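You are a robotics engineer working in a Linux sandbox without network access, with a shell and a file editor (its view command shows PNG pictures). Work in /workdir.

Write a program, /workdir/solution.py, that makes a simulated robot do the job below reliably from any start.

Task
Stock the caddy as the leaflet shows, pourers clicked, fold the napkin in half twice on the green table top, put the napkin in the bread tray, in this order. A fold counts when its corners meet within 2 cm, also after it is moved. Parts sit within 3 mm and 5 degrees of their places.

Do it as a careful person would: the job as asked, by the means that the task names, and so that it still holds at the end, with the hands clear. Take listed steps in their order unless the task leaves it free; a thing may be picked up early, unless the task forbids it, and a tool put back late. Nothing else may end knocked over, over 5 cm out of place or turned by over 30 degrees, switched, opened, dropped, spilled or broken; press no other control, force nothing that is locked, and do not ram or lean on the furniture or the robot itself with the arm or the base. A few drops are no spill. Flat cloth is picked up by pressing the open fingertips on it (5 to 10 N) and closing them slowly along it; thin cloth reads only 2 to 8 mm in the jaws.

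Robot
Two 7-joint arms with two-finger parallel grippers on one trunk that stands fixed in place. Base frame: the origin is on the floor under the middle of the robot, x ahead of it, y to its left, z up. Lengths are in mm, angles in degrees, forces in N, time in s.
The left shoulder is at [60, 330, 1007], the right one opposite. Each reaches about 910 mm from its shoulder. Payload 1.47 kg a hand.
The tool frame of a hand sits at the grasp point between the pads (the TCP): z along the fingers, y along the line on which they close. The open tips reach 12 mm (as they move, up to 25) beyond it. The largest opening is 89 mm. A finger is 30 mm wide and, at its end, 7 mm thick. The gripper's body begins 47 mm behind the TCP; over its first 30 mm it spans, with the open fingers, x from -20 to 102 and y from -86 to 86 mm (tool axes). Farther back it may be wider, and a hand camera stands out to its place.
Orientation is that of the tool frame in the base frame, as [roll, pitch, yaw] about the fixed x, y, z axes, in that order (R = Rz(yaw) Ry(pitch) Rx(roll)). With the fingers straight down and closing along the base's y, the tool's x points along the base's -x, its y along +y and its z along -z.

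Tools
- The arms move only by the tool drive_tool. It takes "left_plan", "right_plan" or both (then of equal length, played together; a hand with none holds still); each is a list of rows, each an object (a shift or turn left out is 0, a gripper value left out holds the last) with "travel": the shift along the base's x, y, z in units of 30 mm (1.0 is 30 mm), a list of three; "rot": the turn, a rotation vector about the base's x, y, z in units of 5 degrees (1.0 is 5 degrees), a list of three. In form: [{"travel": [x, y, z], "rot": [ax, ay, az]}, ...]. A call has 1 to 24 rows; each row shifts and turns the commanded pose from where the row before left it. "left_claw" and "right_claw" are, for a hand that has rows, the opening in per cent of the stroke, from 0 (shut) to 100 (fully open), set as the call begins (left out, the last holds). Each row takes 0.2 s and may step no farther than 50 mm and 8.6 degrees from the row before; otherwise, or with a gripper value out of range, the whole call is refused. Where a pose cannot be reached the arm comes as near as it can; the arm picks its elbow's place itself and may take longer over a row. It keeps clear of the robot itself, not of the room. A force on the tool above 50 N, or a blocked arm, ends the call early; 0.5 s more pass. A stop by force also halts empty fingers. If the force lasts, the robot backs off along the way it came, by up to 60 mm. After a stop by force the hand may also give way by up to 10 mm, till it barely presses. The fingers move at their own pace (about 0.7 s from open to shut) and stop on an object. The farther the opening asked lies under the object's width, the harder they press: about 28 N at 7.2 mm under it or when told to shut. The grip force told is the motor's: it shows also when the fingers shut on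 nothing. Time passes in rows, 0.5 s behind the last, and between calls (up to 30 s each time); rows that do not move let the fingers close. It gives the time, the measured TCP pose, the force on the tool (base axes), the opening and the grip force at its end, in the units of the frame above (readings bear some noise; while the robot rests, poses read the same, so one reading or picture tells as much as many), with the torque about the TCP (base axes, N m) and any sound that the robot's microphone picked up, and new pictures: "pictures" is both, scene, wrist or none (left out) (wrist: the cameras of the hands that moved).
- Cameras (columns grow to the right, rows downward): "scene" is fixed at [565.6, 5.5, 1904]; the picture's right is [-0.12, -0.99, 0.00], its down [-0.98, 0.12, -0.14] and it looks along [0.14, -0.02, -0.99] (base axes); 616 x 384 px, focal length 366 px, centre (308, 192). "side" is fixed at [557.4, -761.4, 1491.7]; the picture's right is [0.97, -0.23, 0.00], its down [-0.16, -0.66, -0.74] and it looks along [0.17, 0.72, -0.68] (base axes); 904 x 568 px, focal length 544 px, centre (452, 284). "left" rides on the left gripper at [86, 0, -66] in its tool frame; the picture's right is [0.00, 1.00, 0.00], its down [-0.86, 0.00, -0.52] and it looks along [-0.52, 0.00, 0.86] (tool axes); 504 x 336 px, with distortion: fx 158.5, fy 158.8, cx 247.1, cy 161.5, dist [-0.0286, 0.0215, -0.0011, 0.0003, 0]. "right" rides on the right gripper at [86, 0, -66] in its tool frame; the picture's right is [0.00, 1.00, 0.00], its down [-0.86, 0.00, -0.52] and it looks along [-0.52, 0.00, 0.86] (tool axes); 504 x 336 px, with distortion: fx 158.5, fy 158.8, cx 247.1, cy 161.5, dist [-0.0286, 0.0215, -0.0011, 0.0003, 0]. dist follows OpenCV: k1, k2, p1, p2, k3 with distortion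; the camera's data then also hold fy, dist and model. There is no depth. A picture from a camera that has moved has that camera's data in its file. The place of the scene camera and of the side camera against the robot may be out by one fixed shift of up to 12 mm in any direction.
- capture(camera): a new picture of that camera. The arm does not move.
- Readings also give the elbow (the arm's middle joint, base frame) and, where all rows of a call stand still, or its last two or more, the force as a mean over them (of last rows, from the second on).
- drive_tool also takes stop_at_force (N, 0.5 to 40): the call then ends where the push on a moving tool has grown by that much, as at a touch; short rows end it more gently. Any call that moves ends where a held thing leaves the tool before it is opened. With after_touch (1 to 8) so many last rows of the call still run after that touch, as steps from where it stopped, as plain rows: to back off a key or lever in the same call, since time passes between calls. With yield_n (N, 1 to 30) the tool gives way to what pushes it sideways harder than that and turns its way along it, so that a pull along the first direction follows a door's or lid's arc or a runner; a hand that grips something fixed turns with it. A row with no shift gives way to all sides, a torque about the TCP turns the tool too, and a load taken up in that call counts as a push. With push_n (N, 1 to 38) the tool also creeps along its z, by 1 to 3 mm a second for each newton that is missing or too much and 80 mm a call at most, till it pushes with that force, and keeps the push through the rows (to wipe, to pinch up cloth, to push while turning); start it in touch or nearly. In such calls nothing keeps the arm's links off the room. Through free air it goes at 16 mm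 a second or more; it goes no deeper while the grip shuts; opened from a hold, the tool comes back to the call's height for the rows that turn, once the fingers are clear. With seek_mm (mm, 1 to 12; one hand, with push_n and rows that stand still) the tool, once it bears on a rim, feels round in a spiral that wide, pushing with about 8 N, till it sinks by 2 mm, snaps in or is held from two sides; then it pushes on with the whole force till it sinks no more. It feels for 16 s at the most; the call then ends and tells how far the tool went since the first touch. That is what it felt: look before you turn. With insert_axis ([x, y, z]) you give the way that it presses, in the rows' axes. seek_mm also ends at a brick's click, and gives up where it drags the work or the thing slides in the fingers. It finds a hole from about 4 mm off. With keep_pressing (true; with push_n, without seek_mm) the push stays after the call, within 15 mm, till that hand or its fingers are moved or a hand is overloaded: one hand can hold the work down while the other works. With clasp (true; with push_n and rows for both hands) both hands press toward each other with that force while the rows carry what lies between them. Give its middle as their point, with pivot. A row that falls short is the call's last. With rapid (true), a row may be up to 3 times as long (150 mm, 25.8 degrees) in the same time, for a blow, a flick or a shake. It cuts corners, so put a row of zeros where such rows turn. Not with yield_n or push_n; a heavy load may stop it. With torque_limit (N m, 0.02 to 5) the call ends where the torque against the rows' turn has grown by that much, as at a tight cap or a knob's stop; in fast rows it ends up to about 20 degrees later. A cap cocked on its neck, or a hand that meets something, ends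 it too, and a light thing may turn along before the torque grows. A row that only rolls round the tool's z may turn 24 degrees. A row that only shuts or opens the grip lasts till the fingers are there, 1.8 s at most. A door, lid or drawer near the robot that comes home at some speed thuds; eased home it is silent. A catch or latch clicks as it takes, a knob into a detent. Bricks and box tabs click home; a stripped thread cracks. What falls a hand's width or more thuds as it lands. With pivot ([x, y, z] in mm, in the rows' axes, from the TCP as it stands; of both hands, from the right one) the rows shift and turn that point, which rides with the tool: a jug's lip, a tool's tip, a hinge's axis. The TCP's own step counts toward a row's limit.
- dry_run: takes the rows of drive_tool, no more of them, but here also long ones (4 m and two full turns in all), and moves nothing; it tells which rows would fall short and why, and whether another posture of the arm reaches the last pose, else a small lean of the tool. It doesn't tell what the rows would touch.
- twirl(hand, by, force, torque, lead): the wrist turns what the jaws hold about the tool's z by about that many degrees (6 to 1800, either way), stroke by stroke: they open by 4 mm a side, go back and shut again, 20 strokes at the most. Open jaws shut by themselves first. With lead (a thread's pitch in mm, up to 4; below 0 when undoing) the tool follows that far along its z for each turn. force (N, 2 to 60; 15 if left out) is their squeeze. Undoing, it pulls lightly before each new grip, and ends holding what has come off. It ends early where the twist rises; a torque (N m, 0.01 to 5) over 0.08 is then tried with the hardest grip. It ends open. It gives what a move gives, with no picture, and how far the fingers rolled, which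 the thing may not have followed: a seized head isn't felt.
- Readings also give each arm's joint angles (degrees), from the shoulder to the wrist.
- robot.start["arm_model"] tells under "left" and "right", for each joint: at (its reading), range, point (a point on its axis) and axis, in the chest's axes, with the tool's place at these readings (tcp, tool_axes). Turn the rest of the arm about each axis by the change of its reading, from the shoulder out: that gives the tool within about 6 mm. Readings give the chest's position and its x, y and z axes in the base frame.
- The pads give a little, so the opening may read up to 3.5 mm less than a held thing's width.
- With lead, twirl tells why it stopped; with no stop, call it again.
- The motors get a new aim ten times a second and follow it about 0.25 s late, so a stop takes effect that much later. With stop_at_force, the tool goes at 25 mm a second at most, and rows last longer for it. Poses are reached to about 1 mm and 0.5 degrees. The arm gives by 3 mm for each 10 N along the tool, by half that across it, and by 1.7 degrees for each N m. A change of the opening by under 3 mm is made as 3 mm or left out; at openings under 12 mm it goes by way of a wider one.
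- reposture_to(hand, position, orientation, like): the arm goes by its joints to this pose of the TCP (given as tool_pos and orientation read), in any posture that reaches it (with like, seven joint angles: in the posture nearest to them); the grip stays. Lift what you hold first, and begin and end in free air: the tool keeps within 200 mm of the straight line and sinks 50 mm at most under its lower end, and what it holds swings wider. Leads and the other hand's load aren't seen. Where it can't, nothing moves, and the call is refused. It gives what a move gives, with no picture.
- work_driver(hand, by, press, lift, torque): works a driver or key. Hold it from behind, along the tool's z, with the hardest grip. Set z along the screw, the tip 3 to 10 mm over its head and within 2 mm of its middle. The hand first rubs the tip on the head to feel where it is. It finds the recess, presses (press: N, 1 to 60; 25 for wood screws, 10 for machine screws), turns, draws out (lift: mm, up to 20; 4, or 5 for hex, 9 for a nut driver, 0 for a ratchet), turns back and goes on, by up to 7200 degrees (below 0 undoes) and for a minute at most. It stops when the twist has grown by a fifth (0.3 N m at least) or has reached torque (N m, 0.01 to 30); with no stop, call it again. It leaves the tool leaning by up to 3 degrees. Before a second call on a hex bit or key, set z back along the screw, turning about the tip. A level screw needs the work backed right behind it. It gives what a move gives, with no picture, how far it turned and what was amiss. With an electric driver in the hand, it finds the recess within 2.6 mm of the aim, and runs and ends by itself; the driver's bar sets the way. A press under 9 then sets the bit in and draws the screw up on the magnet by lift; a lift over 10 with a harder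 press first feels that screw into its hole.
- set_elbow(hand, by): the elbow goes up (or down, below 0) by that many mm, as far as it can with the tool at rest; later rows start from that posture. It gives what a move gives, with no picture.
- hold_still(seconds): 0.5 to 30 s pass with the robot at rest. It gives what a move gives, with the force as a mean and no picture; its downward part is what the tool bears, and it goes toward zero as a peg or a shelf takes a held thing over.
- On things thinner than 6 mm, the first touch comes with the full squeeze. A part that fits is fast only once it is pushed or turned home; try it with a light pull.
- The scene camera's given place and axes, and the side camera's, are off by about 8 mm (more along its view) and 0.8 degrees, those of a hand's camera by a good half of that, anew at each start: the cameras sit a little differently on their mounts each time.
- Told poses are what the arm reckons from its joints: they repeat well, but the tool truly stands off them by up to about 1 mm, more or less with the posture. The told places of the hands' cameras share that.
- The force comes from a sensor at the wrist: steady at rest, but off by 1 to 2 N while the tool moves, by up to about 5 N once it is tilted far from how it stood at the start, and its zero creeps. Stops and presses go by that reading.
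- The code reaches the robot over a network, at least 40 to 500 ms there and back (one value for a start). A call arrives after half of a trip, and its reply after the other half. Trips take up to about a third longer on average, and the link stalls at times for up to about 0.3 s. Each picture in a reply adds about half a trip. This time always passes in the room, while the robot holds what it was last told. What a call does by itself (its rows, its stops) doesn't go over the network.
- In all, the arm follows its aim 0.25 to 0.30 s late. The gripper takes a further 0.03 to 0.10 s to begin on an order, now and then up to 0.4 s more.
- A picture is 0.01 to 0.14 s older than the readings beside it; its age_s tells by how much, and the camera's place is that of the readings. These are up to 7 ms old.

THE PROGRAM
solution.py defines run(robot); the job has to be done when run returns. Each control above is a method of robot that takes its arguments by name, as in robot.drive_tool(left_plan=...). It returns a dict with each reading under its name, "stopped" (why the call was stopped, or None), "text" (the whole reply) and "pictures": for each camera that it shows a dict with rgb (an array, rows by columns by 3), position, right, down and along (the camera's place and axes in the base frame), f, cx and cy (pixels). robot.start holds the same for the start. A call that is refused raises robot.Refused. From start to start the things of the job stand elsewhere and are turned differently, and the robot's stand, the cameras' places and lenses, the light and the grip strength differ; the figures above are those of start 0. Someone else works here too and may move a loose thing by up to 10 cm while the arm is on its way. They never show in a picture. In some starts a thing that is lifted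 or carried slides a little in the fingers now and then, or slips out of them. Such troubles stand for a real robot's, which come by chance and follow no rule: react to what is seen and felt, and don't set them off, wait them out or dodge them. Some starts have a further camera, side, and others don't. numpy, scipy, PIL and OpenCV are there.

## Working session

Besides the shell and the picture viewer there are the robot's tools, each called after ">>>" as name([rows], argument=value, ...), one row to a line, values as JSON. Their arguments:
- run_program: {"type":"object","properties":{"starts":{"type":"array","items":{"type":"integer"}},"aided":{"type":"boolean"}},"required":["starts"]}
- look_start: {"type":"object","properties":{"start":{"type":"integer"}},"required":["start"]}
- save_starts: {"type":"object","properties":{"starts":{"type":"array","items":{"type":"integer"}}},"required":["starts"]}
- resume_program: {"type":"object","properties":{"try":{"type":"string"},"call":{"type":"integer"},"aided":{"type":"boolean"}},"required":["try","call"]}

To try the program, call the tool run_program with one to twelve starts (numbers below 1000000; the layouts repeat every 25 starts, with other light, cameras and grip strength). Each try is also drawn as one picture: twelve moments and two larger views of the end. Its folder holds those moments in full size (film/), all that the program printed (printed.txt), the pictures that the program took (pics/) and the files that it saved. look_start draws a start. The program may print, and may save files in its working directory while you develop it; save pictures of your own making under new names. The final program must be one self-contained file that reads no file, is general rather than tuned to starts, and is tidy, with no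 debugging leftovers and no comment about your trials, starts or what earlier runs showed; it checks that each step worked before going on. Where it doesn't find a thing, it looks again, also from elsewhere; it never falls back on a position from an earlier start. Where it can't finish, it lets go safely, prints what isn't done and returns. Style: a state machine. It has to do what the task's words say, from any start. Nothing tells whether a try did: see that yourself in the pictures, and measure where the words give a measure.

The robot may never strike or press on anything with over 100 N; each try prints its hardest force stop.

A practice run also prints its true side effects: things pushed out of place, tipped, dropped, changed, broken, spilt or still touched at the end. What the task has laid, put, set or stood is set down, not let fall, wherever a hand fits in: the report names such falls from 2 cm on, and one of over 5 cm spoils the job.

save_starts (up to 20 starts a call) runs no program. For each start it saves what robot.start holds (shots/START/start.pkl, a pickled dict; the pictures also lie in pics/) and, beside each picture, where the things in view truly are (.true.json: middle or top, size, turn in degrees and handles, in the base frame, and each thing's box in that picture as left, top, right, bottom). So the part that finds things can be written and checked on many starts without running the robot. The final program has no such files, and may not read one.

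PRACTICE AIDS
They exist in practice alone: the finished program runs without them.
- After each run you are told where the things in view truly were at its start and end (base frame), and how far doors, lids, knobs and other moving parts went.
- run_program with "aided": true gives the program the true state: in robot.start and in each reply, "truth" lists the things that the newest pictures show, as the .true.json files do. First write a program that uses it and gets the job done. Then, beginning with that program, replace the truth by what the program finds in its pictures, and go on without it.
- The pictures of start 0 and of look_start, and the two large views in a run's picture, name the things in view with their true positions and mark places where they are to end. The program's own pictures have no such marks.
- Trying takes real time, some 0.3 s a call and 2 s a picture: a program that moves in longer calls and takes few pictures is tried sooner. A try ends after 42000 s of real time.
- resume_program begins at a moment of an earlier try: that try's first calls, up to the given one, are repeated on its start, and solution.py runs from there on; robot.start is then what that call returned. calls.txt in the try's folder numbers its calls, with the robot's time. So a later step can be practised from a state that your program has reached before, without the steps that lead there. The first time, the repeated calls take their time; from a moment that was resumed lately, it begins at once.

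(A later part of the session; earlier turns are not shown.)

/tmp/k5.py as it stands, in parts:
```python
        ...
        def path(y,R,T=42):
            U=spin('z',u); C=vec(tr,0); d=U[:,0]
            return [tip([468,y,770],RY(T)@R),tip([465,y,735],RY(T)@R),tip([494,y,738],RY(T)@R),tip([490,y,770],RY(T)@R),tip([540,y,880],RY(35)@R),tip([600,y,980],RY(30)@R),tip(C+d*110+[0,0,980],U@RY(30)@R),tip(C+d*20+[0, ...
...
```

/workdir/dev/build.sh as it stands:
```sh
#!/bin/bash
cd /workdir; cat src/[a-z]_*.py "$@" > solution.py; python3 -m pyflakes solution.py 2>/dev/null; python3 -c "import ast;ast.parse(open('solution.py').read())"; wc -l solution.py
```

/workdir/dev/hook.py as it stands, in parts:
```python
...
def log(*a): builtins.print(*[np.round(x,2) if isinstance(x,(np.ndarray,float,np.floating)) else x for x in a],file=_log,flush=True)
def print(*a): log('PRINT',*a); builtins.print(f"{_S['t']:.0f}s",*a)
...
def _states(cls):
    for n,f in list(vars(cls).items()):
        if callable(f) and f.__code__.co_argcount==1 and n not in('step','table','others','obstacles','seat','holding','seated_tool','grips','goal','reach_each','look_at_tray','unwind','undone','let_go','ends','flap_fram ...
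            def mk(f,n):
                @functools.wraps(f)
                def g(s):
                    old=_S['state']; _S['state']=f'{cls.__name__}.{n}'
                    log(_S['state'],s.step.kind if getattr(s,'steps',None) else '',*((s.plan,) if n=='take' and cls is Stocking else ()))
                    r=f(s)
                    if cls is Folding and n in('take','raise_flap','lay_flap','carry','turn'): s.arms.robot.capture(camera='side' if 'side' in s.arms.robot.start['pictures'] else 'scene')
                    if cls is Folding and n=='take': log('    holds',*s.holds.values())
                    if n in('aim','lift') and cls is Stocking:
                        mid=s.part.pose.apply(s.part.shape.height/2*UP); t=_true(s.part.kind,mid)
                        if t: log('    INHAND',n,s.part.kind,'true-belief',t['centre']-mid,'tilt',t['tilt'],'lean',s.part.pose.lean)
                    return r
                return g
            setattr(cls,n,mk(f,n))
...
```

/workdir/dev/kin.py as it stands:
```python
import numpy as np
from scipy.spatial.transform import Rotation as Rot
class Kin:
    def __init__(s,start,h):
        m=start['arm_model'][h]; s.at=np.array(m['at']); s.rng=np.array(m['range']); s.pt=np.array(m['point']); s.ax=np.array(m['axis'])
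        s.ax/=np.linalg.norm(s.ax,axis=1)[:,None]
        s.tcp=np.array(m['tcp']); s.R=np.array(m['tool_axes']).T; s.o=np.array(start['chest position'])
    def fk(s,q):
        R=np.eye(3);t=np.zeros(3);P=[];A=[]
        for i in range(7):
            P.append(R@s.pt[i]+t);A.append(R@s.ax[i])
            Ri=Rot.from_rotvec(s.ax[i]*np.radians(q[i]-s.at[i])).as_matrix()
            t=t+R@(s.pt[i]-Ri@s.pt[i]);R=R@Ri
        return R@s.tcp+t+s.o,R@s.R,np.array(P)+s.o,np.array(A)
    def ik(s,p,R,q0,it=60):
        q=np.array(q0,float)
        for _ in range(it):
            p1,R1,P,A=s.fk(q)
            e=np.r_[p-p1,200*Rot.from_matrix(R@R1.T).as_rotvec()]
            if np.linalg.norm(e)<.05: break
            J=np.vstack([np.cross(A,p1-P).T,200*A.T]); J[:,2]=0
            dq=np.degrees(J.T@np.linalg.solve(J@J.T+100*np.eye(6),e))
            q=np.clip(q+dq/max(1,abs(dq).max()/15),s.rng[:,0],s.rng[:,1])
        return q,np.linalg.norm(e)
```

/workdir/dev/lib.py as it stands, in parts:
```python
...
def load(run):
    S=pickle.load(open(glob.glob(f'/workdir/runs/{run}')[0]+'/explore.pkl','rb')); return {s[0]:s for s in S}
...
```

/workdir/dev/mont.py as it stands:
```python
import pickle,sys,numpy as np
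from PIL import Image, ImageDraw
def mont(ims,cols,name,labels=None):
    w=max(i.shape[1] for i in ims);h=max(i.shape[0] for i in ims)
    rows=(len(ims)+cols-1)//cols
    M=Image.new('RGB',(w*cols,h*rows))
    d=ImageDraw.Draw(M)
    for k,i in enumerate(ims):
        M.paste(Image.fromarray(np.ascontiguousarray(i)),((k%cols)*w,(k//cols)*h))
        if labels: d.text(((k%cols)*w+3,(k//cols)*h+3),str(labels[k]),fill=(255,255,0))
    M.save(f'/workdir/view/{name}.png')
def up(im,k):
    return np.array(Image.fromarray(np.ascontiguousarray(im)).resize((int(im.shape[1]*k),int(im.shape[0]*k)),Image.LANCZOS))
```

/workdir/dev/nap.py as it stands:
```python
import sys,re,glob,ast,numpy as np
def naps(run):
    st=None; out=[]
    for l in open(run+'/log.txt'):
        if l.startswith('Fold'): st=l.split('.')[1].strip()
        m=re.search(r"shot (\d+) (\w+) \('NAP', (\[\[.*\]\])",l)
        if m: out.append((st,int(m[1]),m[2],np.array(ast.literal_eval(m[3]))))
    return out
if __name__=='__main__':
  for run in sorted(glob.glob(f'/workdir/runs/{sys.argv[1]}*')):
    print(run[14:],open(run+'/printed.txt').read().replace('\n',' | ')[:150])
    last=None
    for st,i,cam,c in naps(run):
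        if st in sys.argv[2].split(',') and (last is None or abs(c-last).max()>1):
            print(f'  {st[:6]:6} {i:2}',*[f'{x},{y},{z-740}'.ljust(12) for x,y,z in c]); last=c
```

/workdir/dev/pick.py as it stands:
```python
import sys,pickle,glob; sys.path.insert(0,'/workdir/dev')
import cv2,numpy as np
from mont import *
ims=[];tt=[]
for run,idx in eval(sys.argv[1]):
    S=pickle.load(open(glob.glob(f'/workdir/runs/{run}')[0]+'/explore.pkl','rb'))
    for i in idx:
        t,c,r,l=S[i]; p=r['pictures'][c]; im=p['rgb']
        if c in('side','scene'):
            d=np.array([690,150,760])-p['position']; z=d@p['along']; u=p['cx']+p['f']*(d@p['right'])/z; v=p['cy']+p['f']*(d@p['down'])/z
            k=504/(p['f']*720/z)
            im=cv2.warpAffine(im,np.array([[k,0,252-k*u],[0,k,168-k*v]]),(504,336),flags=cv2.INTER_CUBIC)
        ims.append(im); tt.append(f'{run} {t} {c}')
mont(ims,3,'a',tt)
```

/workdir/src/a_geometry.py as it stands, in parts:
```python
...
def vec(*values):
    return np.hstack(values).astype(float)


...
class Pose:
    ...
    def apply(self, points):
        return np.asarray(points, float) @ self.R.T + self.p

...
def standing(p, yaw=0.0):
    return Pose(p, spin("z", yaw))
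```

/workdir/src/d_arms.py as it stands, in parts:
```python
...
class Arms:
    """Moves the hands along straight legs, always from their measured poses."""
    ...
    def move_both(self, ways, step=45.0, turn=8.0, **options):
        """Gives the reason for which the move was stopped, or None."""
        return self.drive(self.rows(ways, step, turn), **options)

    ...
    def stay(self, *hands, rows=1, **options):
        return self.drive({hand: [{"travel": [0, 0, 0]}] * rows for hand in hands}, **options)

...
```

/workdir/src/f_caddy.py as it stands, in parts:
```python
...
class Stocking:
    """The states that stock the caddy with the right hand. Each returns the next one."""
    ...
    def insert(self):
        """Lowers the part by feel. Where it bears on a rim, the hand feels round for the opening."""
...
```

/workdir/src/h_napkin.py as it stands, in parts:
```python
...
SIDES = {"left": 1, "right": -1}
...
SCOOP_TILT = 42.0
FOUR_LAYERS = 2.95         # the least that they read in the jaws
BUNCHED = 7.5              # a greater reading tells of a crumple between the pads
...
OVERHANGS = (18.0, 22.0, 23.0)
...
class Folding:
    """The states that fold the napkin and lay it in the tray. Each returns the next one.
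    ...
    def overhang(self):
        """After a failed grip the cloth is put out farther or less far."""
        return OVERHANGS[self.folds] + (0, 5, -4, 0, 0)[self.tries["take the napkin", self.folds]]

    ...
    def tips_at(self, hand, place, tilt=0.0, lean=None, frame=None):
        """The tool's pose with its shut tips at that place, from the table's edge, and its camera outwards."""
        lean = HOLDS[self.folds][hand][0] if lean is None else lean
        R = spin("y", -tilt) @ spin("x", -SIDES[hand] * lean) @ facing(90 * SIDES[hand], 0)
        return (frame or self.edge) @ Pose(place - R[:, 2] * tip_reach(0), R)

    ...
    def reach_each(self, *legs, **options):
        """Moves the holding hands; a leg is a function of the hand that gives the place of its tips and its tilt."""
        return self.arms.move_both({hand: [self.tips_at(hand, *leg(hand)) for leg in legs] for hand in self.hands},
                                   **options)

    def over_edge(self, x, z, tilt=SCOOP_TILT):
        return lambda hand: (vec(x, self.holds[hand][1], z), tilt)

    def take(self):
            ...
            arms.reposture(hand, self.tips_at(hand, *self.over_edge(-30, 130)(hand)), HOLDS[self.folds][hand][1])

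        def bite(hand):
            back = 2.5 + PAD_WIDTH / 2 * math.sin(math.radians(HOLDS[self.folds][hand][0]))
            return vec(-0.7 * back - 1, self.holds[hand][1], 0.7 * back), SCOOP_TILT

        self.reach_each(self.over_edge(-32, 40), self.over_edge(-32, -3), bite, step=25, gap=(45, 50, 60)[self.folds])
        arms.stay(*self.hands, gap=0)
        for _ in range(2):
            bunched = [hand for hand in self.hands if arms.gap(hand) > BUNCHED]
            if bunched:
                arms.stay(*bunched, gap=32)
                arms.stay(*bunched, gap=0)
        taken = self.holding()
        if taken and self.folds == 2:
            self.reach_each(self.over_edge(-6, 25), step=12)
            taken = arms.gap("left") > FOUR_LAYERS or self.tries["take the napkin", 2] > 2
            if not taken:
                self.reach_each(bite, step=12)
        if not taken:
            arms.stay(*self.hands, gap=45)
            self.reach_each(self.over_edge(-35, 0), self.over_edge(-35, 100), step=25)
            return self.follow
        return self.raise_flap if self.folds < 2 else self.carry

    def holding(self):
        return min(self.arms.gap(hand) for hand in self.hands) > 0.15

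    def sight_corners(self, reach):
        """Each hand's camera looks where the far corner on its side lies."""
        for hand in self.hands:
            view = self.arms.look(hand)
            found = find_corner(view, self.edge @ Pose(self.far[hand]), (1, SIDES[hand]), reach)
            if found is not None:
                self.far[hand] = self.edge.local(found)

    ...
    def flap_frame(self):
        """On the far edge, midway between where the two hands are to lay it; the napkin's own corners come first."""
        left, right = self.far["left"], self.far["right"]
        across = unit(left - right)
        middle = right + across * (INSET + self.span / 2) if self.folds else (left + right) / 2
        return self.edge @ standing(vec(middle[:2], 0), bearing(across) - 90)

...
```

```bash
cd /workdir; for s in 76 81 84 85; do echo == $s; awk '/Folding.slide/{f=1} f{print} /Folding.turn/{exit}' runs/020_start$s/log.txt | awk '/Folding.follow/{f=1} f' | sed 's/  */ /g; s/(.NAP., //; s/\[[-0-9, ]*\] [0-9.]*$//' | cut -c1-140 | grep -v " r [0-9]\| right \| l 1 "; done
```

```text
== 76
Folding.follow 
 #401 519.0 l 4 [507.4, 239.6, 956.4] F [-0.3, 0.1, -0.6] gap 0.0 
 #404 526.1 l 0 [520.2, 220.0, 1020.1] F [0.1, 0.3, -0.4] gap 0.0 
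 #405 527.7 l 5 [493.9, 90.0, 986.3] F [-0.1, 0.3, -0.5] gap 88.7 
 #406 shot 105 left [[480, 266, 739], [480, -76, 736], [821, -84, 741], [821, 260, 741]], 1.0, 741.0)
 follow [654.12 91. 738.51] -0.11 miss [1.8 0.1 0. ] -0.11 [[478.0, 269.0], [477.0, -78.0], [823.0, 261.0], [822.0, -83.0]]
Folding.take 
 #407 531.8 l 0 [448.4, 259.2, 884.8] F [-0.3, -0.5, -0.2] gap 88.7 
 #409 537.1 l 8 [473.1, 259.8, 759.2] F [-0.1, -0.4, -0.3] gap 44.7 
 #411 shot 106 side [[488, 266, 749], [489, -76, 749], [821, -83, 741], [821, 261, 741]], 1.0, 751.0)
 holds [-15.88 252.19 1. ] [-16.51 -61.31 1. ]
Folding.raise_flap 
 #412 541.3 l 11 [511.3, 260.5, 896.0] F [-0.2, -0.5, 0.0] gap 1.7 
 #413 shot 107 side [[515, 267, 879], [515, -77, 880], [736, -83, 741], [736, 261, 741]], 0.7, 881.0)
Folding.lay_flap 
 #415 shot 108 left [[515, 267, 879], [514, -77, 880], [736, -83, 741], [736, 261, 741]], 0.7, 881.0)
 corner (1, 1) [738.34 260.14 738.51]
 corner (1, -1) [742.56 -85.35 738.51]
 #418 547.7 l 13 [671.9, 242.4, 828.9] F [-0.4, -0.6, -0.6] gap 1.7 
 #420 shot 110 left [[672, 254, 814], [685, -84, 815], [742, -84, 741], [730, 260, 741]], 0.54, 816.0)
 corner (1, 1) [731.34 259.14 738.51]
 corner (1, -1) [742.56 -85.35 738.51]
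 #423 550.9 l 2 [687.2, 241.0, 803.6] F [-0.2, -0.5, -0.1] gap 1.7 
 #425 shot 112 left [[687, 253, 789], [705, -85, 788], [742, -84, 741], [730, 260, 741]], 0.54, 789.0)
 corner (1, 1) [731.34 258.14 738.51]
 corner (1, -1) [742.56 -85.35 738.51]
 #428 554.2 l 2 [706.8, 240.8, 779.8] F [0.0, -1.6, 0.6] gap 1.7 
 #430 shot 114 left [[707, 253, 766], [726, -84, 765], [742, -85, 741], [741, 254, 741]], 0.52, 766.0)
 #432 560.3 l 13 [586.6, 236.8, 981.3] F [-0.3, 0.0, -0.2] gap 15.7 
 #433 shot 115 side [[756, 251, 741], [744, -83, 742], [742, -85, 741], [741, 255, 741]], 0.52, 758.0)
Folding.measure 
 #435 566.5 l 0 [520.1, 219.2, 1019.8] F [-0.1, 0.0, -0.5] gap 15.7 
 #436 568.2 l 5 [513.6, 91.3, 966.8] F [-0.2, 0.0, -0.7] gap 88.7 
 #437 shot 116 left [[756, 251, 741], [744, -83, 742], [742, -85, 741], [741, 255, 741]], 0.52, 758.0)
 cloth [661.62 82.62 740.51] 88.32 [346.48 170.24] [[573.0, -92.0], [744.0, -86.0], [585.0, 262.0], [755.0, 253.0]]
Folding.turn 
== 81
Folding.follow 
 #337 411.0 l 4 [508.7, 238.7, 959.2] F [-0.6, 0.7, -0.4] gap 0.0 
 #340 418.8 l 0 [519.9, 219.6, 1020.3] F [-0.3, 0.4, -0.4] gap 0.0 
 #341 420.5 l 5 [494.9, 88.7, 986.4] F [0.2, 0.4, 0.0] gap 88.9 
 #342 shot 86 left [[481, 264, 740], [481, -80, 738], [823, -86, 741], [823, 258, 741]], 1.0, 741.0)
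 follow [656.82 87.77 739.16] -0.11 miss [ 0.68 -0.96 0. ] 0.07 [[478.0, 267.0], [478.0, -82.0], [825.0, 260.0], [825.0, -87.0]]
Folding.take 
 #343 424.6 l 0 [449.8, 257.4, 885.2] F [-0.4, 0.4, -0.1] gap 88.9 
 #345 431.6 l 8 [474.0, 257.5, 760.3] F [-1.1, 0.8, -0.4] gap 45.4 
 #347 shot 87 side [[488, 264, 749], [490, -80, 750], [822, -85, 741], [820, 259, 741]], 1.0, 751.0)
 holds [-17.53 249.88 1. ] [-17.13 -65.15 1. ]
Folding.raise_flap 
 #348 435.7 l 11 [513.5, 257.9, 897.2] F [-0.9, 0.2, -0.1] gap 1.4 
 #349 shot 88 side [[517, 264, 879], [517, -80, 883], [735, -87, 741], [735, 257, 741]], 0.7, 884.0)
Folding.lay_flap 
 #351 shot 89 left [[518, 264, 879], [517, -80, 883], [735, -87, 741], [735, 257, 741]], 0.7, 884.0)
 corner (1, 1) [738.8 255.64 739.16]
 corner (1, -1) [737.52 -87.88 739.16]
 #354 440.9 l 12 [672.6, 240.7, 829.9] F [-0.5, -0.5, 0.0] gap 1.4 
 #356 shot 91 left [[673, 252, 815], [680, -88, 815], [739, -87, 741], [731, 256, 741]], 0.54, 816.0)
 corner (1, 1) [732.8 255.65 739.16]
 corner (1, -1) [739.52 -86.89 739.16]
 #359 444.0 l 2 [688.2, 239.9, 804.8] F [-0.5, -0.5, 0.0] gap 1.4 
 #361 shot 93 left [[688, 251, 789], [703, -87, 789], [738, -87, 741], [731, 256, 741]], 0.54, 790.0)
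 corner (1, 1) [732.8 255.65 739.16]
 corner (1, -1) [739.52 -86.89 739.16]
 #364 447.1 l 2 [708.1, 240.1, 779.5] F [-0.4, -1.4, 0.0] gap 1.4 
 #366 shot 95 left [[708, 252, 764], [724, -87, 765], [739, -88, 741], [743, 249, 741]], 0.51, 766.0)
 #368 453.0 l 13 [587.9, 239.5, 981.5] F [-0.4, 0.1, -0.6] gap 15.5 
 #369 shot 96 side [[749, 247, 754], [741, -86, 742], [739, -88, 741], [743, 250, 741]], 0.51, 758.0)
Folding.measure 
 #371 458.6 l 0 [520.3, 219.5, 1019.1] F [-0.6, 0.5, -0.8] gap 15.5 
 #372 460.2 l 5 [515.5, 89.4, 967.0] F [-0.3, 0.6, 0.2] gap 88.9 
 #373 shot 97 left [[749, 247, 754], [741, -86, 742], [739, -88, 741], [743, 250, 741]], 0.51, 758.0)
 cloth [661.83 81.16 741.16] 87.47 [349.71 171.37] [[571.0, -93.0], [743.0, -89.0], [587.0, 262.0], [758.0, 255.0]]
Folding.turn 
== 84
Folding.follow 
 #344 523.4 l 4 [509.7, 244.7, 958.9] F [-0.6, -0.6, -0.4] gap 0.0 
 #347 531.2 l 0 [520.0, 220.2, 1020.2] F [-0.4, 0.1, -0.2] gap 0.0 
 #348 532.9 l 4 [496.8, 94.0, 987.8] F [-0.1, -0.1, -0.5] gap 88.7 
 #349 shot 86 left [[481, 272, 740], [482, -72, 739], [824, -78, 741], [823, 266, 741]], 1.0, 741.0)
 follow [658.01 94.43 740.17] -0.14 miss [1.27 0.36 0. ] 0.07 [[480.0, 274.0], [480.0, -75.0], [828.0, 267.0], [827.0, -80.0]]
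Folding.take 
 #350 537.5 l 0 [451.6, 264.7, 885.6] F [-0.1, 0.0, -0.6] gap 88.7 
 #352 543.7 l 8 [475.5, 264.5, 761.2] F [-0.1, -0.2, -0.6] gap 45.2 
 #354 shot 87 side [[490, 272, 750], [490, -72, 750], [824, -78, 741], [823, 266, 741]], 1.0, 750.0)
 holds [-16.94 256.69 1. ] [-16.54 -57.83 1. ]
Folding.raise_flap 
 #355 548.8 l 11 [517.0, 263.9, 899.5] F [0.0, -0.2, -0.2] gap 1.7 
 #356 shot 88 side [[521, 271, 881], [518, -72, 884], [736, -83, 741], [740, 261, 741]], 0.71, 885.0)
Folding.lay_flap 
 #358 shot 89 left [[521, 271, 881], [518, -72, 884], [736, -83, 741], [740, 261, 741]], 0.71, 885.0)
 corner (1, 1) [744.4 261.11 740.17]
 corner (1, -1) [738.36 -82.9 740.17]
 #361 556.2 l 12 [677.3, 246.7, 830.4] F [0.1, -0.9, -0.9] gap 1.7 
 #363 shot 91 left [[678, 259, 816], [681, -81, 816], [737, -83, 741], [738, 261, 741]], 0.53, 817.0)
 corner (1, 1) [740.4 261.11 740.17]
 corner (1, -1) [737.36 -81.9 740.17]
 #366 561.0 l 2 [696.0, 245.7, 804.7] F [-0.1, -1.0, -0.6] gap 1.7 
 #368 shot 93 left [[696, 259, 790], [700, -81, 790], [737, -83, 741], [738, 261, 741]], 0.53, 790.0)
 corner (1, 1) [740.4 260.11 740.17]
 corner (1, -1) [736.36 -81.9 740.17]
 #371 565.6 l 2 [715.0, 245.8, 781.5] F [-0.3, -1.8, -0.2] gap 1.7 
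 #373 shot 95 left [[715, 259, 766], [720, -81, 766], [736, -83, 741], [747, 254, 741]], 0.52, 767.0)
 #375 572.4 l 13 [594.7, 247.2, 982.9] F [-0.1, -0.7, -0.3] gap 15.6 
 #376 shot 96 side [[755, 253, 753], [739, -80, 742], [736, -83, 741], [747, 256, 741]], 0.53, 758.0)
Folding.measure 
 #378 578.7 l 0 [520.1, 219.8, 1019.4] F [-0.5, 0.2, -0.4] gap 15.6 
 #379 580.6 l 5 [516.8, 93.8, 968.9] F [-0.3, 0.0, -0.5] gap 88.7 
 #380 shot 97 left [[755, 253, 753], [739, -80, 742], [736, -83, 741], [747, 256, 741]], 0.53, 758.0)
 cloth [664.46 88.07 742.17] 86.29 [349.18 172.39] [[569.0, -84.0], [742.0, -83.0], [592.0, 269.0], [764.0, 260.0]]
Folding.turn 
== 85
Folding.follow 
 #351 435.7 l 4 [510.6, 241.0, 958.7] F [-0.3, -0.2, -0.5] gap 0.0 
 #354 442.7 l 0 [520.1, 219.6, 1020.2] F [0.3, 0.2, -1.2] gap 0.0 
 #355 444.9 l 4 [497.2, 92.2, 987.3] F [0.3, -0.4, -1.2] gap 88.7 
 #356 shot 93 left [[480, 268, 740], [482, -76, 738], [823, -81, 741], [822, 263, 741]], 1.0, 741.0)
 follow [657.03 91.13 739.8 ] 0.34 miss [0.63 0.44 0. ] 0.23 [[479.0, 270.0], [480.0, -78.0], [826.0, 263.0], [826.0, -83.0]]
Folding.take 
 #357 449.8 l 0 [452.0, 259.5, 885.9] F [-0.1, -0.3, -1.3] gap 88.7 
 #359 455.4 l 8 [476.3, 260.4, 760.1] F [0.2, -0.1, -1.4] gap 45.6 
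 #361 shot 94 side [[489, 267, 750], [490, -75, 750], [823, -81, 741], [822, 263, 741]], 1.0, 751.0)
 holds [-18.01 252.52 1. ] [-16.76 -60.99 1. ]
Folding.raise_flap 
 #362 459.6 l 11 [516.1, 260.7, 898.5] F [-0.4, -0.1, -0.7] gap 1.5 
 #363 shot 95 side [[520, 268, 882], [519, -75, 885], [736, -83, 741], [736, 261, 741]], 0.7, 885.0)
Folding.lay_flap 
 #365 shot 96 left [[519, 268, 882], [518, -75, 884], [736, -83, 741], [736, 261, 741]], 0.7, 885.0)
 corner (1, 1) [741.71 259.44 739.8 ]
 corner (1, -1) [736.05 -83.56 739.8 ]
 #368 464.8 l 12 [675.8, 244.7, 831.6] F [-0.3, -0.8, 0.2] gap 1.5 
 #370 shot 98 left [[676, 257, 818], [679, -81, 816], [736, -83, 741], [735, 261, 741]], 0.52, 818.0)
 corner (1, 1) [738.71 260.45 739.8 ]
 corner (1, -1) [735.06 -81.55 739.8 ]
 #373 467.8 l 2 [693.7, 245.5, 805.7] F [-0.4, -0.5, -0.1] gap 1.5 
 #375 shot 100 left [[693, 258, 792], [699, -80, 789], [736, -83, 741], [735, 261, 741]], 0.53, 792.0)
 corner (1, 1) [738.71 260.45 739.8 ]
 corner (1, -1) [735.05 -82.55 739.8 ]
 #378 471.0 l 2 [714.1, 244.8, 780.0] F [-0.1, -0.6, -0.4] gap 1.5 
 #380 shot 102 left [[714, 258, 766], [718, -81, 766], [738, -83, 741], [729, 260, 741]], 0.54, 766.0)
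 #382 476.4 l 13 [593.0, 246.8, 982.4] F [-0.3, -0.5, -0.1] gap 15.6 
 #383 shot 103 side [[735, 260, 741], [736, -80, 742], [738, -83, 741], [729, 259, 741]], 0.54, 759.0)
Folding.measure 
 #385 481.8 l 0 [519.7, 219.5, 1019.5] F [0.1, -0.3, -1.4] gap 15.6 
 #386 483.5 l 5 [517.1, 90.8, 968.8] F [0.2, -0.1, -1.3] gap 88.4 
 #387 shot 104 left [[735, 260, 741], [736, -80, 742], [738, -83, 741], [729, 259, 741]], 0.54, 759.0)
 cloth [656.69 85.14 741.8 ] 90.3 [350. 169.02] [[569.0, -93.0], [739.0, -84.0], [569.0, 261.0], [736.0, 262.0]]
Folding.turn 
```

```bash
cd /workdir; python3 dev/pick.py "[('020_start76',[108,110,112,114,113,115]),('020_start85',[100,102,103])]"; grep -h "calibrate \[\|edge \[\|tray \[" runs/020_start76/log.txt; sed -n 408,416p runs/020_start76/calls.txt | cut -c1-150; for s in 76 79 83 86; do grep -B3 -A0 "PRINT The.*jaws" runs/020_start$s/log.txt | cut -c1-170; grep -A1 "PRINT The.*slid" runs/020_start$s/log.txt | tail -1; done
```

```text
    calibrate [ 0.14 -6.04 -3.24 -0.1  -0.41  0.16] [ 810.91 -225.73  759.51] -0.15 0.89
    calibrate [-0.26  0.42 -0.8  -0.1   0.16 -0.26] [ 810.05 -225.27  759.51] 0.08 0.94
    edge [493.99   0.   737.51] 0.04
    tray [697.72 457.78 743.51] -5.01 [([699.0, 458.0, 746.0], -95.0)]
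    tray [697.8  458.2  743.51] -5.1 [([699.0, 458.0, 746.0], -95.0)]
408 534.9 s reposture_to
409 537.1 s drive_tool
410 538.4 s drive_tool
411 538.4 s capture
412 541.3 s drive_tool
413 541.4 s capture
414 542.3 s drive_tool
415 542.4 s capture
416 544.1 s drive_tool
  #130 168.7 r 2  [793.7, -299.7, 874.3] F [-0.1, 0.5, -1.8] gap 44.4  
  #131 shot 38 right
    grip 0.39
PRINT The vinegar bottle has slid in the jaws.
    INHAND aim vinegar bottle true-belief [-2.04  0.86  0.5 ] tilt 1 lean 0.47
  #227 280.4 r 2  [770.8, -225.6, 872.1] F [-0.5, -0.4, -0.3] gap 29.6  
  #228 shot 59 right
    grip 0.39
PRINT The toothpick pot has slid in the jaws.
    INHAND aim toothpick pot true-belief [-1.25  1.16  0.99] tilt 0 lean 0.43
  #100 127.8 r 1  [698.3, -128.7, 814.3] F [0.3, -0.1, 2.9] gap 44.6  
  #101 shot 30 right
    grip 0.3
PRINT The oil bottle has slid in the jaws.
    INHAND lift oil bottle true-belief [ -0.8   -0.09 -24.75] tilt 0 lean 0.13
    INHAND lift toothpick pot true-belief [ 7.26 -1.3   1.  ] tilt 4 lean 0.0
Stocking.put_back toothpick pot
Stocking.lost toothpick pot
PRINT The toothpick pot has left the jaws.
```

View /workdir/view/a.png

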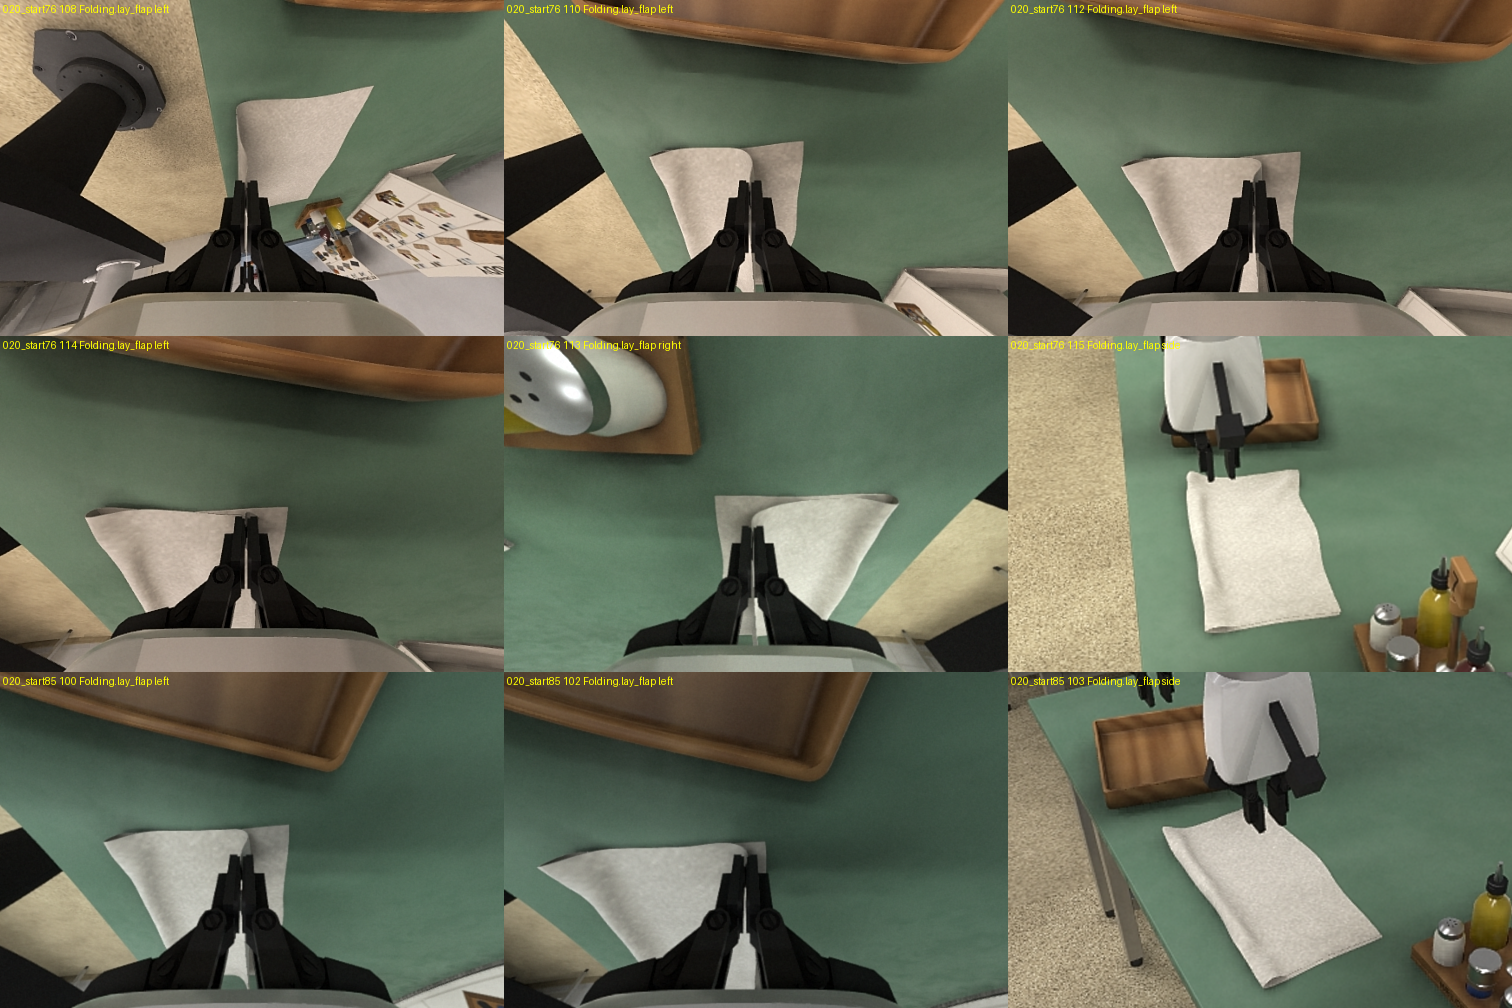

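```bash
cd /workdir; awk '/Folding.raise_flap/{f=1} f{print} /Folding.measure/{f=0}' runs/020_start76/log.txt | grep " [lr] [0-9]" | grep -v " [lr] 1 " | sed 's/F \[[^]]*\]//' | cut -c1-130; cat dev/ikm.py | head -60; python3 - <<'E'
import pickle
s=pickle.load(open('/workdir/shots/0/start.pkl','rb'))
for h in ('left','right'): print([j['range'] for j in s['arm_model'][h]['joints']] if 'joints' in s['arm_model'][h] else s['arm_model'][h].keys())
E
```

```text
  #412 541.3 l 11  [511.3, 260.5, 896.0]  gap 1.7   [5, -4, -2, 138, 29, 37, 69] 27.7
  #412 541.3 r 11  [512.0, -61.4, 896.7]  gap 1.7   [97, 23, -68, 120, 22, 43, 107] 27.8
  #418 547.7 l 13  [671.9, 242.4, 828.9]  gap 1.7   [8, 37, 0, 89, 0, 54, 98] 28.1
  #418 547.7 r 13  [684.8, -69.2, 830.2]  gap 1.7   [46, 58, -43, 63, 37, 71, 96] 27.8
  #423 550.9 l 2  [687.2, 241.0, 803.6]  gap 1.7   [8, 42, 0, 84, 1, 54, 99] 27.8
  #423 550.9 r 2  [704.6, -70.2, 803.0]  gap 1.7   [41, 64, -40, 56, 38, 72, 95] 28.2
  #428 554.2 l 2  [706.8, 240.8, 779.8]  gap 1.7   [8, 48, -1, 77, 1, 54, 100] 27.9
  #428 554.2 r 2  [724.9, -70.1, 778.7]  gap 1.7   [35, 72, -38, 42, 38, 74, 98] 27.7
  #432 560.3 l 13  [586.6, 236.8, 981.3]  gap 15.7   [12, 12, -2, 100, 0, 68, 102] 0.0
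  #432 560.3 r 13  [604.5, -73.7, 981.3]  gap 15.7   [61, 35, -52, 79, 27, 78, 97] 0.0
  #453 600.9 l 10  [513.9, 172.6, 895.1]  gap 1.7   [18, 0, -6, 135, 43, 36, 66] 28.1
  #453 600.9 r 10  [512.8, 16.9, 894.8]  gap 1.7   [78, 18, -44, 119, 37, 33, 96] 27.3
  #459 606.5 l 14  [693.9, 160.0, 842.3]  gap 1.7   [11, 44, -6, 77, 36, 64, 73] 27.6
  #459 606.5 r 14  [677.6, 7.5, 843.9]  gap 1.7   [45, 52, -33, 69, 48, 62, 98] 28.2
  #464 609.9 l 3  [694.2, 153.7, 806.2]  gap 1.7   [12, 46, -6, 80, 38, 57, 75] 27.9
  #464 609.9 r 3  [692.6, 1.6, 807.4]  gap 1.7   [40, 59, -30, 62, 48, 63, 93] 27.8
  #469 613.0 l 2  [718.5, 154.0, 787.8]  gap 1.7   [11, 53, -6, 72, 38, 58, 76] 28.0
  #469 613.0 r 2  [715.4, 1.0, 788.9]  gap 1.7   [35, 67, -29, 50, 48, 66, 95] 27.5
  #473 619.3 l 13  [598.8, 155.6, 979.1]  gap 15.7   [16, 15, -8, 100, 32, 66, 83] 0.2
  #473 619.3 r 13  [596.0, 3.0, 980.7]  gap 15.9   [56, 30, -40, 84, 38, 69, 100] 0.0
import sys; sys.path.insert(0,'/workdir/dev')
from lib import *
from kin import Kin
st=pickle.load(open('/workdir/shots/9/start.pkl','rb'))
K={h:Kin(st,h) for h in('left','right')}
def track(h,q,poses,W=200,lam=5,home=None,gain=0,sp=12,wj=np.ones(7)):
    k=K[h]; q=np.array(q,float); p,R,_,_=k.fk(q); out=[]; cur=Pose(p,R)
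    for to in poses:
        for P in along([cur,to],sp)[1:]:
            for it in range(8):
                p1,R1,Pt,A=k.fk(q)
                e=np.r_[P.p-p1,W*np.radians(turn_between(R1,P.R))]
                if np.linalg.norm(e)<.2 and it: break
                J=np.vstack([np.cross(A,p1-Pt).T,W*A.T])*wj
                Ji=J.T@np.linalg.inv(J@J.T+lam**2*np.eye(6))
                dq=np.degrees(Ji@e)*wj
                if gain and it==0: dq+=(np.eye(7)-Ji@J)@(gain*(np.array(home)-q))
                q=np.clip(q+dq/max(1,abs(dq).max()/15),k.rng[:,0],k.rng[:,1])
        cur=to; out.append((q.copy(),np.linalg.norm(e)))
    return out
RY=lambda a:spin('y',-a); RX=lambda a:spin('x',a)
def tip(p,R): return Pose(vec(p)-R[:,2]*25,R)
dict_keys(['at', 'range', 'point', 'axis', 'slides', 'tcp', 'tool_axes'])
dict_keys(['at', 'range', 'point', 'axis', 'slides', 'tcp', 'tool_axes'])
```

```bash
cd /workdir; python3 - <<'E'
p='src/h_napkin.py'; s=open(p).read()
s=s.replace("FOUR_LAYERS = 2.95 ","FOUR_LAYERS = 2.85 ")
s=s.replace('''        """After a failed grip the cloth is put out farther or less far."""
        return OVERHANGS[self.folds] + (0, 5, -4, 0, 0)[self.tries["take the napkin", self.folds]]''','''        """After two failed grips the cloth is put out less far, where it droops less, and then farther."""
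        return OVERHANGS[self.folds] + (0, 0, -4, 3, 0)[self.tries["take the napkin", self.folds]]''')
old=s[s.index("        for _ in range(2):\n            bunched"):s.index("        if not taken:\n            arms.stay(*self.hands, gap=45)")]
new='''        for _ in range(2):
            if self.bunched():
                for gap in (32, 0):
                    arms.stay(*bunched, gap=gap)
'''
new='''        for hand in self.bunched() * 2:
            if hand in self.bunched():
                arms.stay(hand, gap=32)
                arms.stay(hand, gap=0)
        tries = self.tries["take the napkin", self.folds]
        taken = self.holding() and (not self.bunched() or tries > 3)
        if taken and self.folds == 2:
            self.reach_each(self.over_edge(-6, 25), step=12)
            taken = arms.gap("left") > FOUR_LAYERS or tries > 2
            if not taken:
                self.reach_each(self.over_edge(-6, 8), step=12)
'''
s=s.replace(old,new)
s=s.replace('''    def sight_corners(self, reach):''','''    def bunched(self):
        return [hand for hand in self.hands if self.arms.gap(hand) > BUNCHED]

    def sight_corners(self, reach):''')
open(p,'w').write(s)
p='dev/hook.py'; s=open(p).read(); s=s.replace("'flap_frame')","'flap_frame','bunched')"); open(p,'w').write(s)
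E
cat > dev/mkfold.py <<'E'
"""mkfold.py RUN FOLD 'python lines' -> dev/_fold.py : continue at lay_flap"""
import sys,re,numpy as np
run,fold,extra=sys.argv[1],int(sys.argv[2]),open(sys.argv[3]).read()
L=open(f'/workdir/runs/{run}/log.txt').read().split('\n')
def nums(l): return [float(x) for x in re.findall(r'-?\d+\.?\d*',l)]
cal=[nums(l) for l in L if l.startswith('    calibrate')]
edge=[nums(l) for l in L if l.startswith('    edge')][-1]
i=[k for k,l in enumerate(L) if l.startswith('Folding.raise_flap')][fold]
holds=nums([l for l in L[:i] if l.startswith('    holds')][-1]); fol=nums([l for l in L[:i] if l.startswith('    follow')][-1])
side=np.mean(nums([l for l in L if l.startswith('    cloth')][0])[4:6])
print('resume at call',nums(L[i+1])[0])
open('/workdir/dev/_fold.py','w').write(f'''
{extra}
def run(robot):
    arms = Arms(robot); st = Stocking(arms); f = Folding(arms, st)
    arms.mounts = dict(right=vec({cal[0][:6]}), left=vec({cal[-1][:6]}))
    st.caddy = standing({cal[0][6:9]}, {cal[0][9]})
    f.edge = standing({edge[:3]}, {edge[3]}); f.folds={fold}; f.side={side}; f.lane={fol[1]}
    f.holds = dict(left=vec({holds[:3]}), right=vec({holds[3:]}))
    f.far = dict(left=vec(f.side-109,{fol[-3]},1+f.folds), right=vec(f.side-109,{fol[-1]},1+f.folds))
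    state = f.lay_flap
    for n in range(STATES):
        state = state()
        if not state: break
''')
E
cat > dev/v.py <<'E'
STATES=1
SHARE=0.5; LEAD={'left':(0,2,4),'right':(5,5,5)}; TRAIL=(0,0,0)
_ff=Folding.flap_frame
def _frame(self):
    fr=_ff(self)
    if self.folds==0:
        own=self.edge.apply((self.holds['left']+self.holds['right'])/2)
        fr.p[1]+= (1-SHARE)*(own[1]-fr.p[1])
    return fr
Folding.flap_frame=_frame
def _swing(self, legs, step):
    self.k=getattr(self,'k',-1)+1; k=min(self.k,2)
    frame, lean = self.flap_frame(), None if self.folds else 0
    lead={h:LEAD[h][k] if self.folds==0 else 0 for h in SIDES}
    tr={'left':TRAIL[k] if self.folds==0 and self.k<3 else 0,'right':0}
    self.arms.move_both({hand: [self.tips_at(hand, vec(x + lead[hand], side * (self.span / 2 - 1), z), tilt+tr[hand], lean, frame)
                                for x, z, tilt in legs] for hand, side in SIDES.items()}, step=step)
Folding.swing=_swing
E
cat > dev/lay.py <<'E'
import sys,glob; sys.path.insert(0,'/workdir/dev')
from nap import naps
run=sorted(glob.glob('/workdir/runs/*'))[-1] if len(sys.argv)<2 else glob.glob('/workdir/runs/'+sys.argv[1])[0]
print(run); last=None
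for st,i,cam,c in naps(run):
    if st in('lay_flap','carry') and cam!='right': print(st,c.tolist())
E
python3 dev/mkfold.py 020_start76 0 dev/v.py; dev/build.sh dev/_fold.py dev/hook.py; sed -n '/def take/,/def holding/p' src/h_napkin.py
```

```text
resume at call 412.0
1790 solution.py
    def take(self):
        """Shuts the jaws on the overhanging cloth, the lower finger passing close by the table's edge."""
        arms = self.arms
        self.attempt("take the napkin", 4)
        self.holds = {hand: self.edge.local(self.cloth.pose.apply(grip)) for hand, grip in self.grips().items()}
        for hand in self.hands:
            arms.reposture(hand, self.tips_at(hand, *self.over_edge(-30, 130)(hand)), HOLDS[self.folds][hand][1])

        def bite(hand):
            back = 2.5 + PAD_WIDTH / 2 * math.sin(math.radians(HOLDS[self.folds][hand][0]))
            return vec(-0.7 * back - 1, self.holds[hand][1], 0.7 * back), SCOOP_TILT

        self.reach_each(self.over_edge(-32, 40), self.over_edge(-32, -3), bite, step=25, gap=(45, 50, 60)[self.folds])
        arms.stay(*self.hands, gap=0)
        for hand in self.bunched() * 2:
            if hand in self.bunched():
                arms.stay(hand, gap=32)
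                arms.stay(hand, gap=0)
        tries = self.tries["take the napkin", self.folds]
        taken = self.holding() and (not self.bunched() or tries > 3)
        if taken and self.folds == 2:
            self.reach_each(self.over_edge(-6, 25), step=12)
            taken = arms.gap("left") > FOUR_LAYERS or tries > 2
            if not taken:
                self.reach_each(self.over_edge(-6, 8), step=12)
        if not taken:
            arms.stay(*self.hands, gap=45)
            self.reach_each(self.over_edge(-35, 0), self.over_edge(-35, 100), step=25)
            return self.follow
        return self.raise_flap if self.folds < 2 else self.carry

    def holding(self):
```

>>> resume_program(try="020_start76", call=412, aided=true)

```text
start 76: the program ran to its end; ended at 559 s after 20 calls; force stops 0; side effects: none; picture: runs/021_start76/film.png
truly, at the start (base frame, mm): oil bottle middle [688.0, -119.0, 790.0], turned -58.0 degrees; number stand middle [693.0, -235.0, 800.0], turned -97.0 degrees; vinegar bottle middle [680.0, -325.0, 790.0], turned -113.0 degrees; salt shaker middle [600.0, -109.0, 772.0], turned -78.0 degrees; toothpick pot middle [682.0, -391.0, 767.0], turned -113.0 degrees; pepper shaker middle [609.0, -238.0, 772.0], turned -92.0 degrees; toothpick cover middle [543.0, -265.0, 756.0], turned -79.0 degrees; table number middle [591.0, -366.0, 769.0], turned -98.0 degrees; pourer middle [532.0, -54.0, 760.0], turned -73.0 degrees; pourer middle [606.0, -174.0, 760.0], turned -69.0 degrees; napkin middle [735.0, 99.0, 740.0], its own corners [[561.0, 279.0, 741.0], [559.0, -65.0, 741.0], [900.0, -73.0, 741.0], [903.0, 270.0, 741.0]], 100% lying open; green table top top [925.0, 100.0, 740.0],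 turned -90.0 degrees; bread tray top [699.0, 458.0, 746.0], turned -95.0 degrees; bread tray middle [699.0, 458.0, 757.0], turned -95.0 degrees
truly, at the end (base frame, mm): oil bottle middle [839.0, -164.0, 798.0], turned -94.0 degrees; number stand middle [838.0, -224.0, 808.0], turned -105.0 degrees; vinegar bottle middle [839.0, -284.0, 798.0], turned -95.0 degrees; salt shaker middle [777.0, -165.0, 780.0], turned -110.0 degrees; toothpick pot middle [778.0, -225.0, 775.0], turned -116.0 degrees; pepper shaker middle [777.0, -285.0, 780.0], turned -93.0 degrees; toothpick cover middle [779.0, -224.0, 792.0], turned -87.0 degrees; table number middle [838.0, -224.0, 879.0], turned -90.0 degrees; pourer middle [839.0, -164.0, 858.0], turned -121.0 degrees; pourer middle [839.0, -284.0, 858.0], turned 44.0 degrees; napkin middle [654.0, 86.0, 742.0], its own corners [[733.0, 262.0, 742.0], [737.0, -78.0, 742.0], [739.0, -84.0, 741.0], [732.0, 260.0, 741.0]], 54% lying open; green table top top [925.0, 100.0, 740.0], turned -90.0 degrees; bread tray top [699.0, 458.0, 746.0], turned -95.0 degrees; bread tray middle [699.0, 458.0, 757.0], turned -95.0 degrees; cruet caddy middle [810.0, -225.0, 751.0], turned -90.0 degrees
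```

```bash
cd /workdir; python3 dev/lay.py
```

```text
/workdir/runs/021_start76
lay_flap [[515, 267, 879], [514, -77, 880], [736, -83, 741], [736, 261, 741]]
lay_flap [[672, 258, 814], [682, -80, 815], [738, -84, 741], [733, 260, 741]]
lay_flap [[692, 258, 789], [699, -80, 788], [738, -84, 741], [733, 260, 741]]
lay_flap [[713, 259, 765], [719, -79, 765], [739, -84, 741], [731, 260, 741]]
lay_flap [[733, 262, 742], [737, -78, 742], [739, -84, 741], [732, 260, 741]]
```

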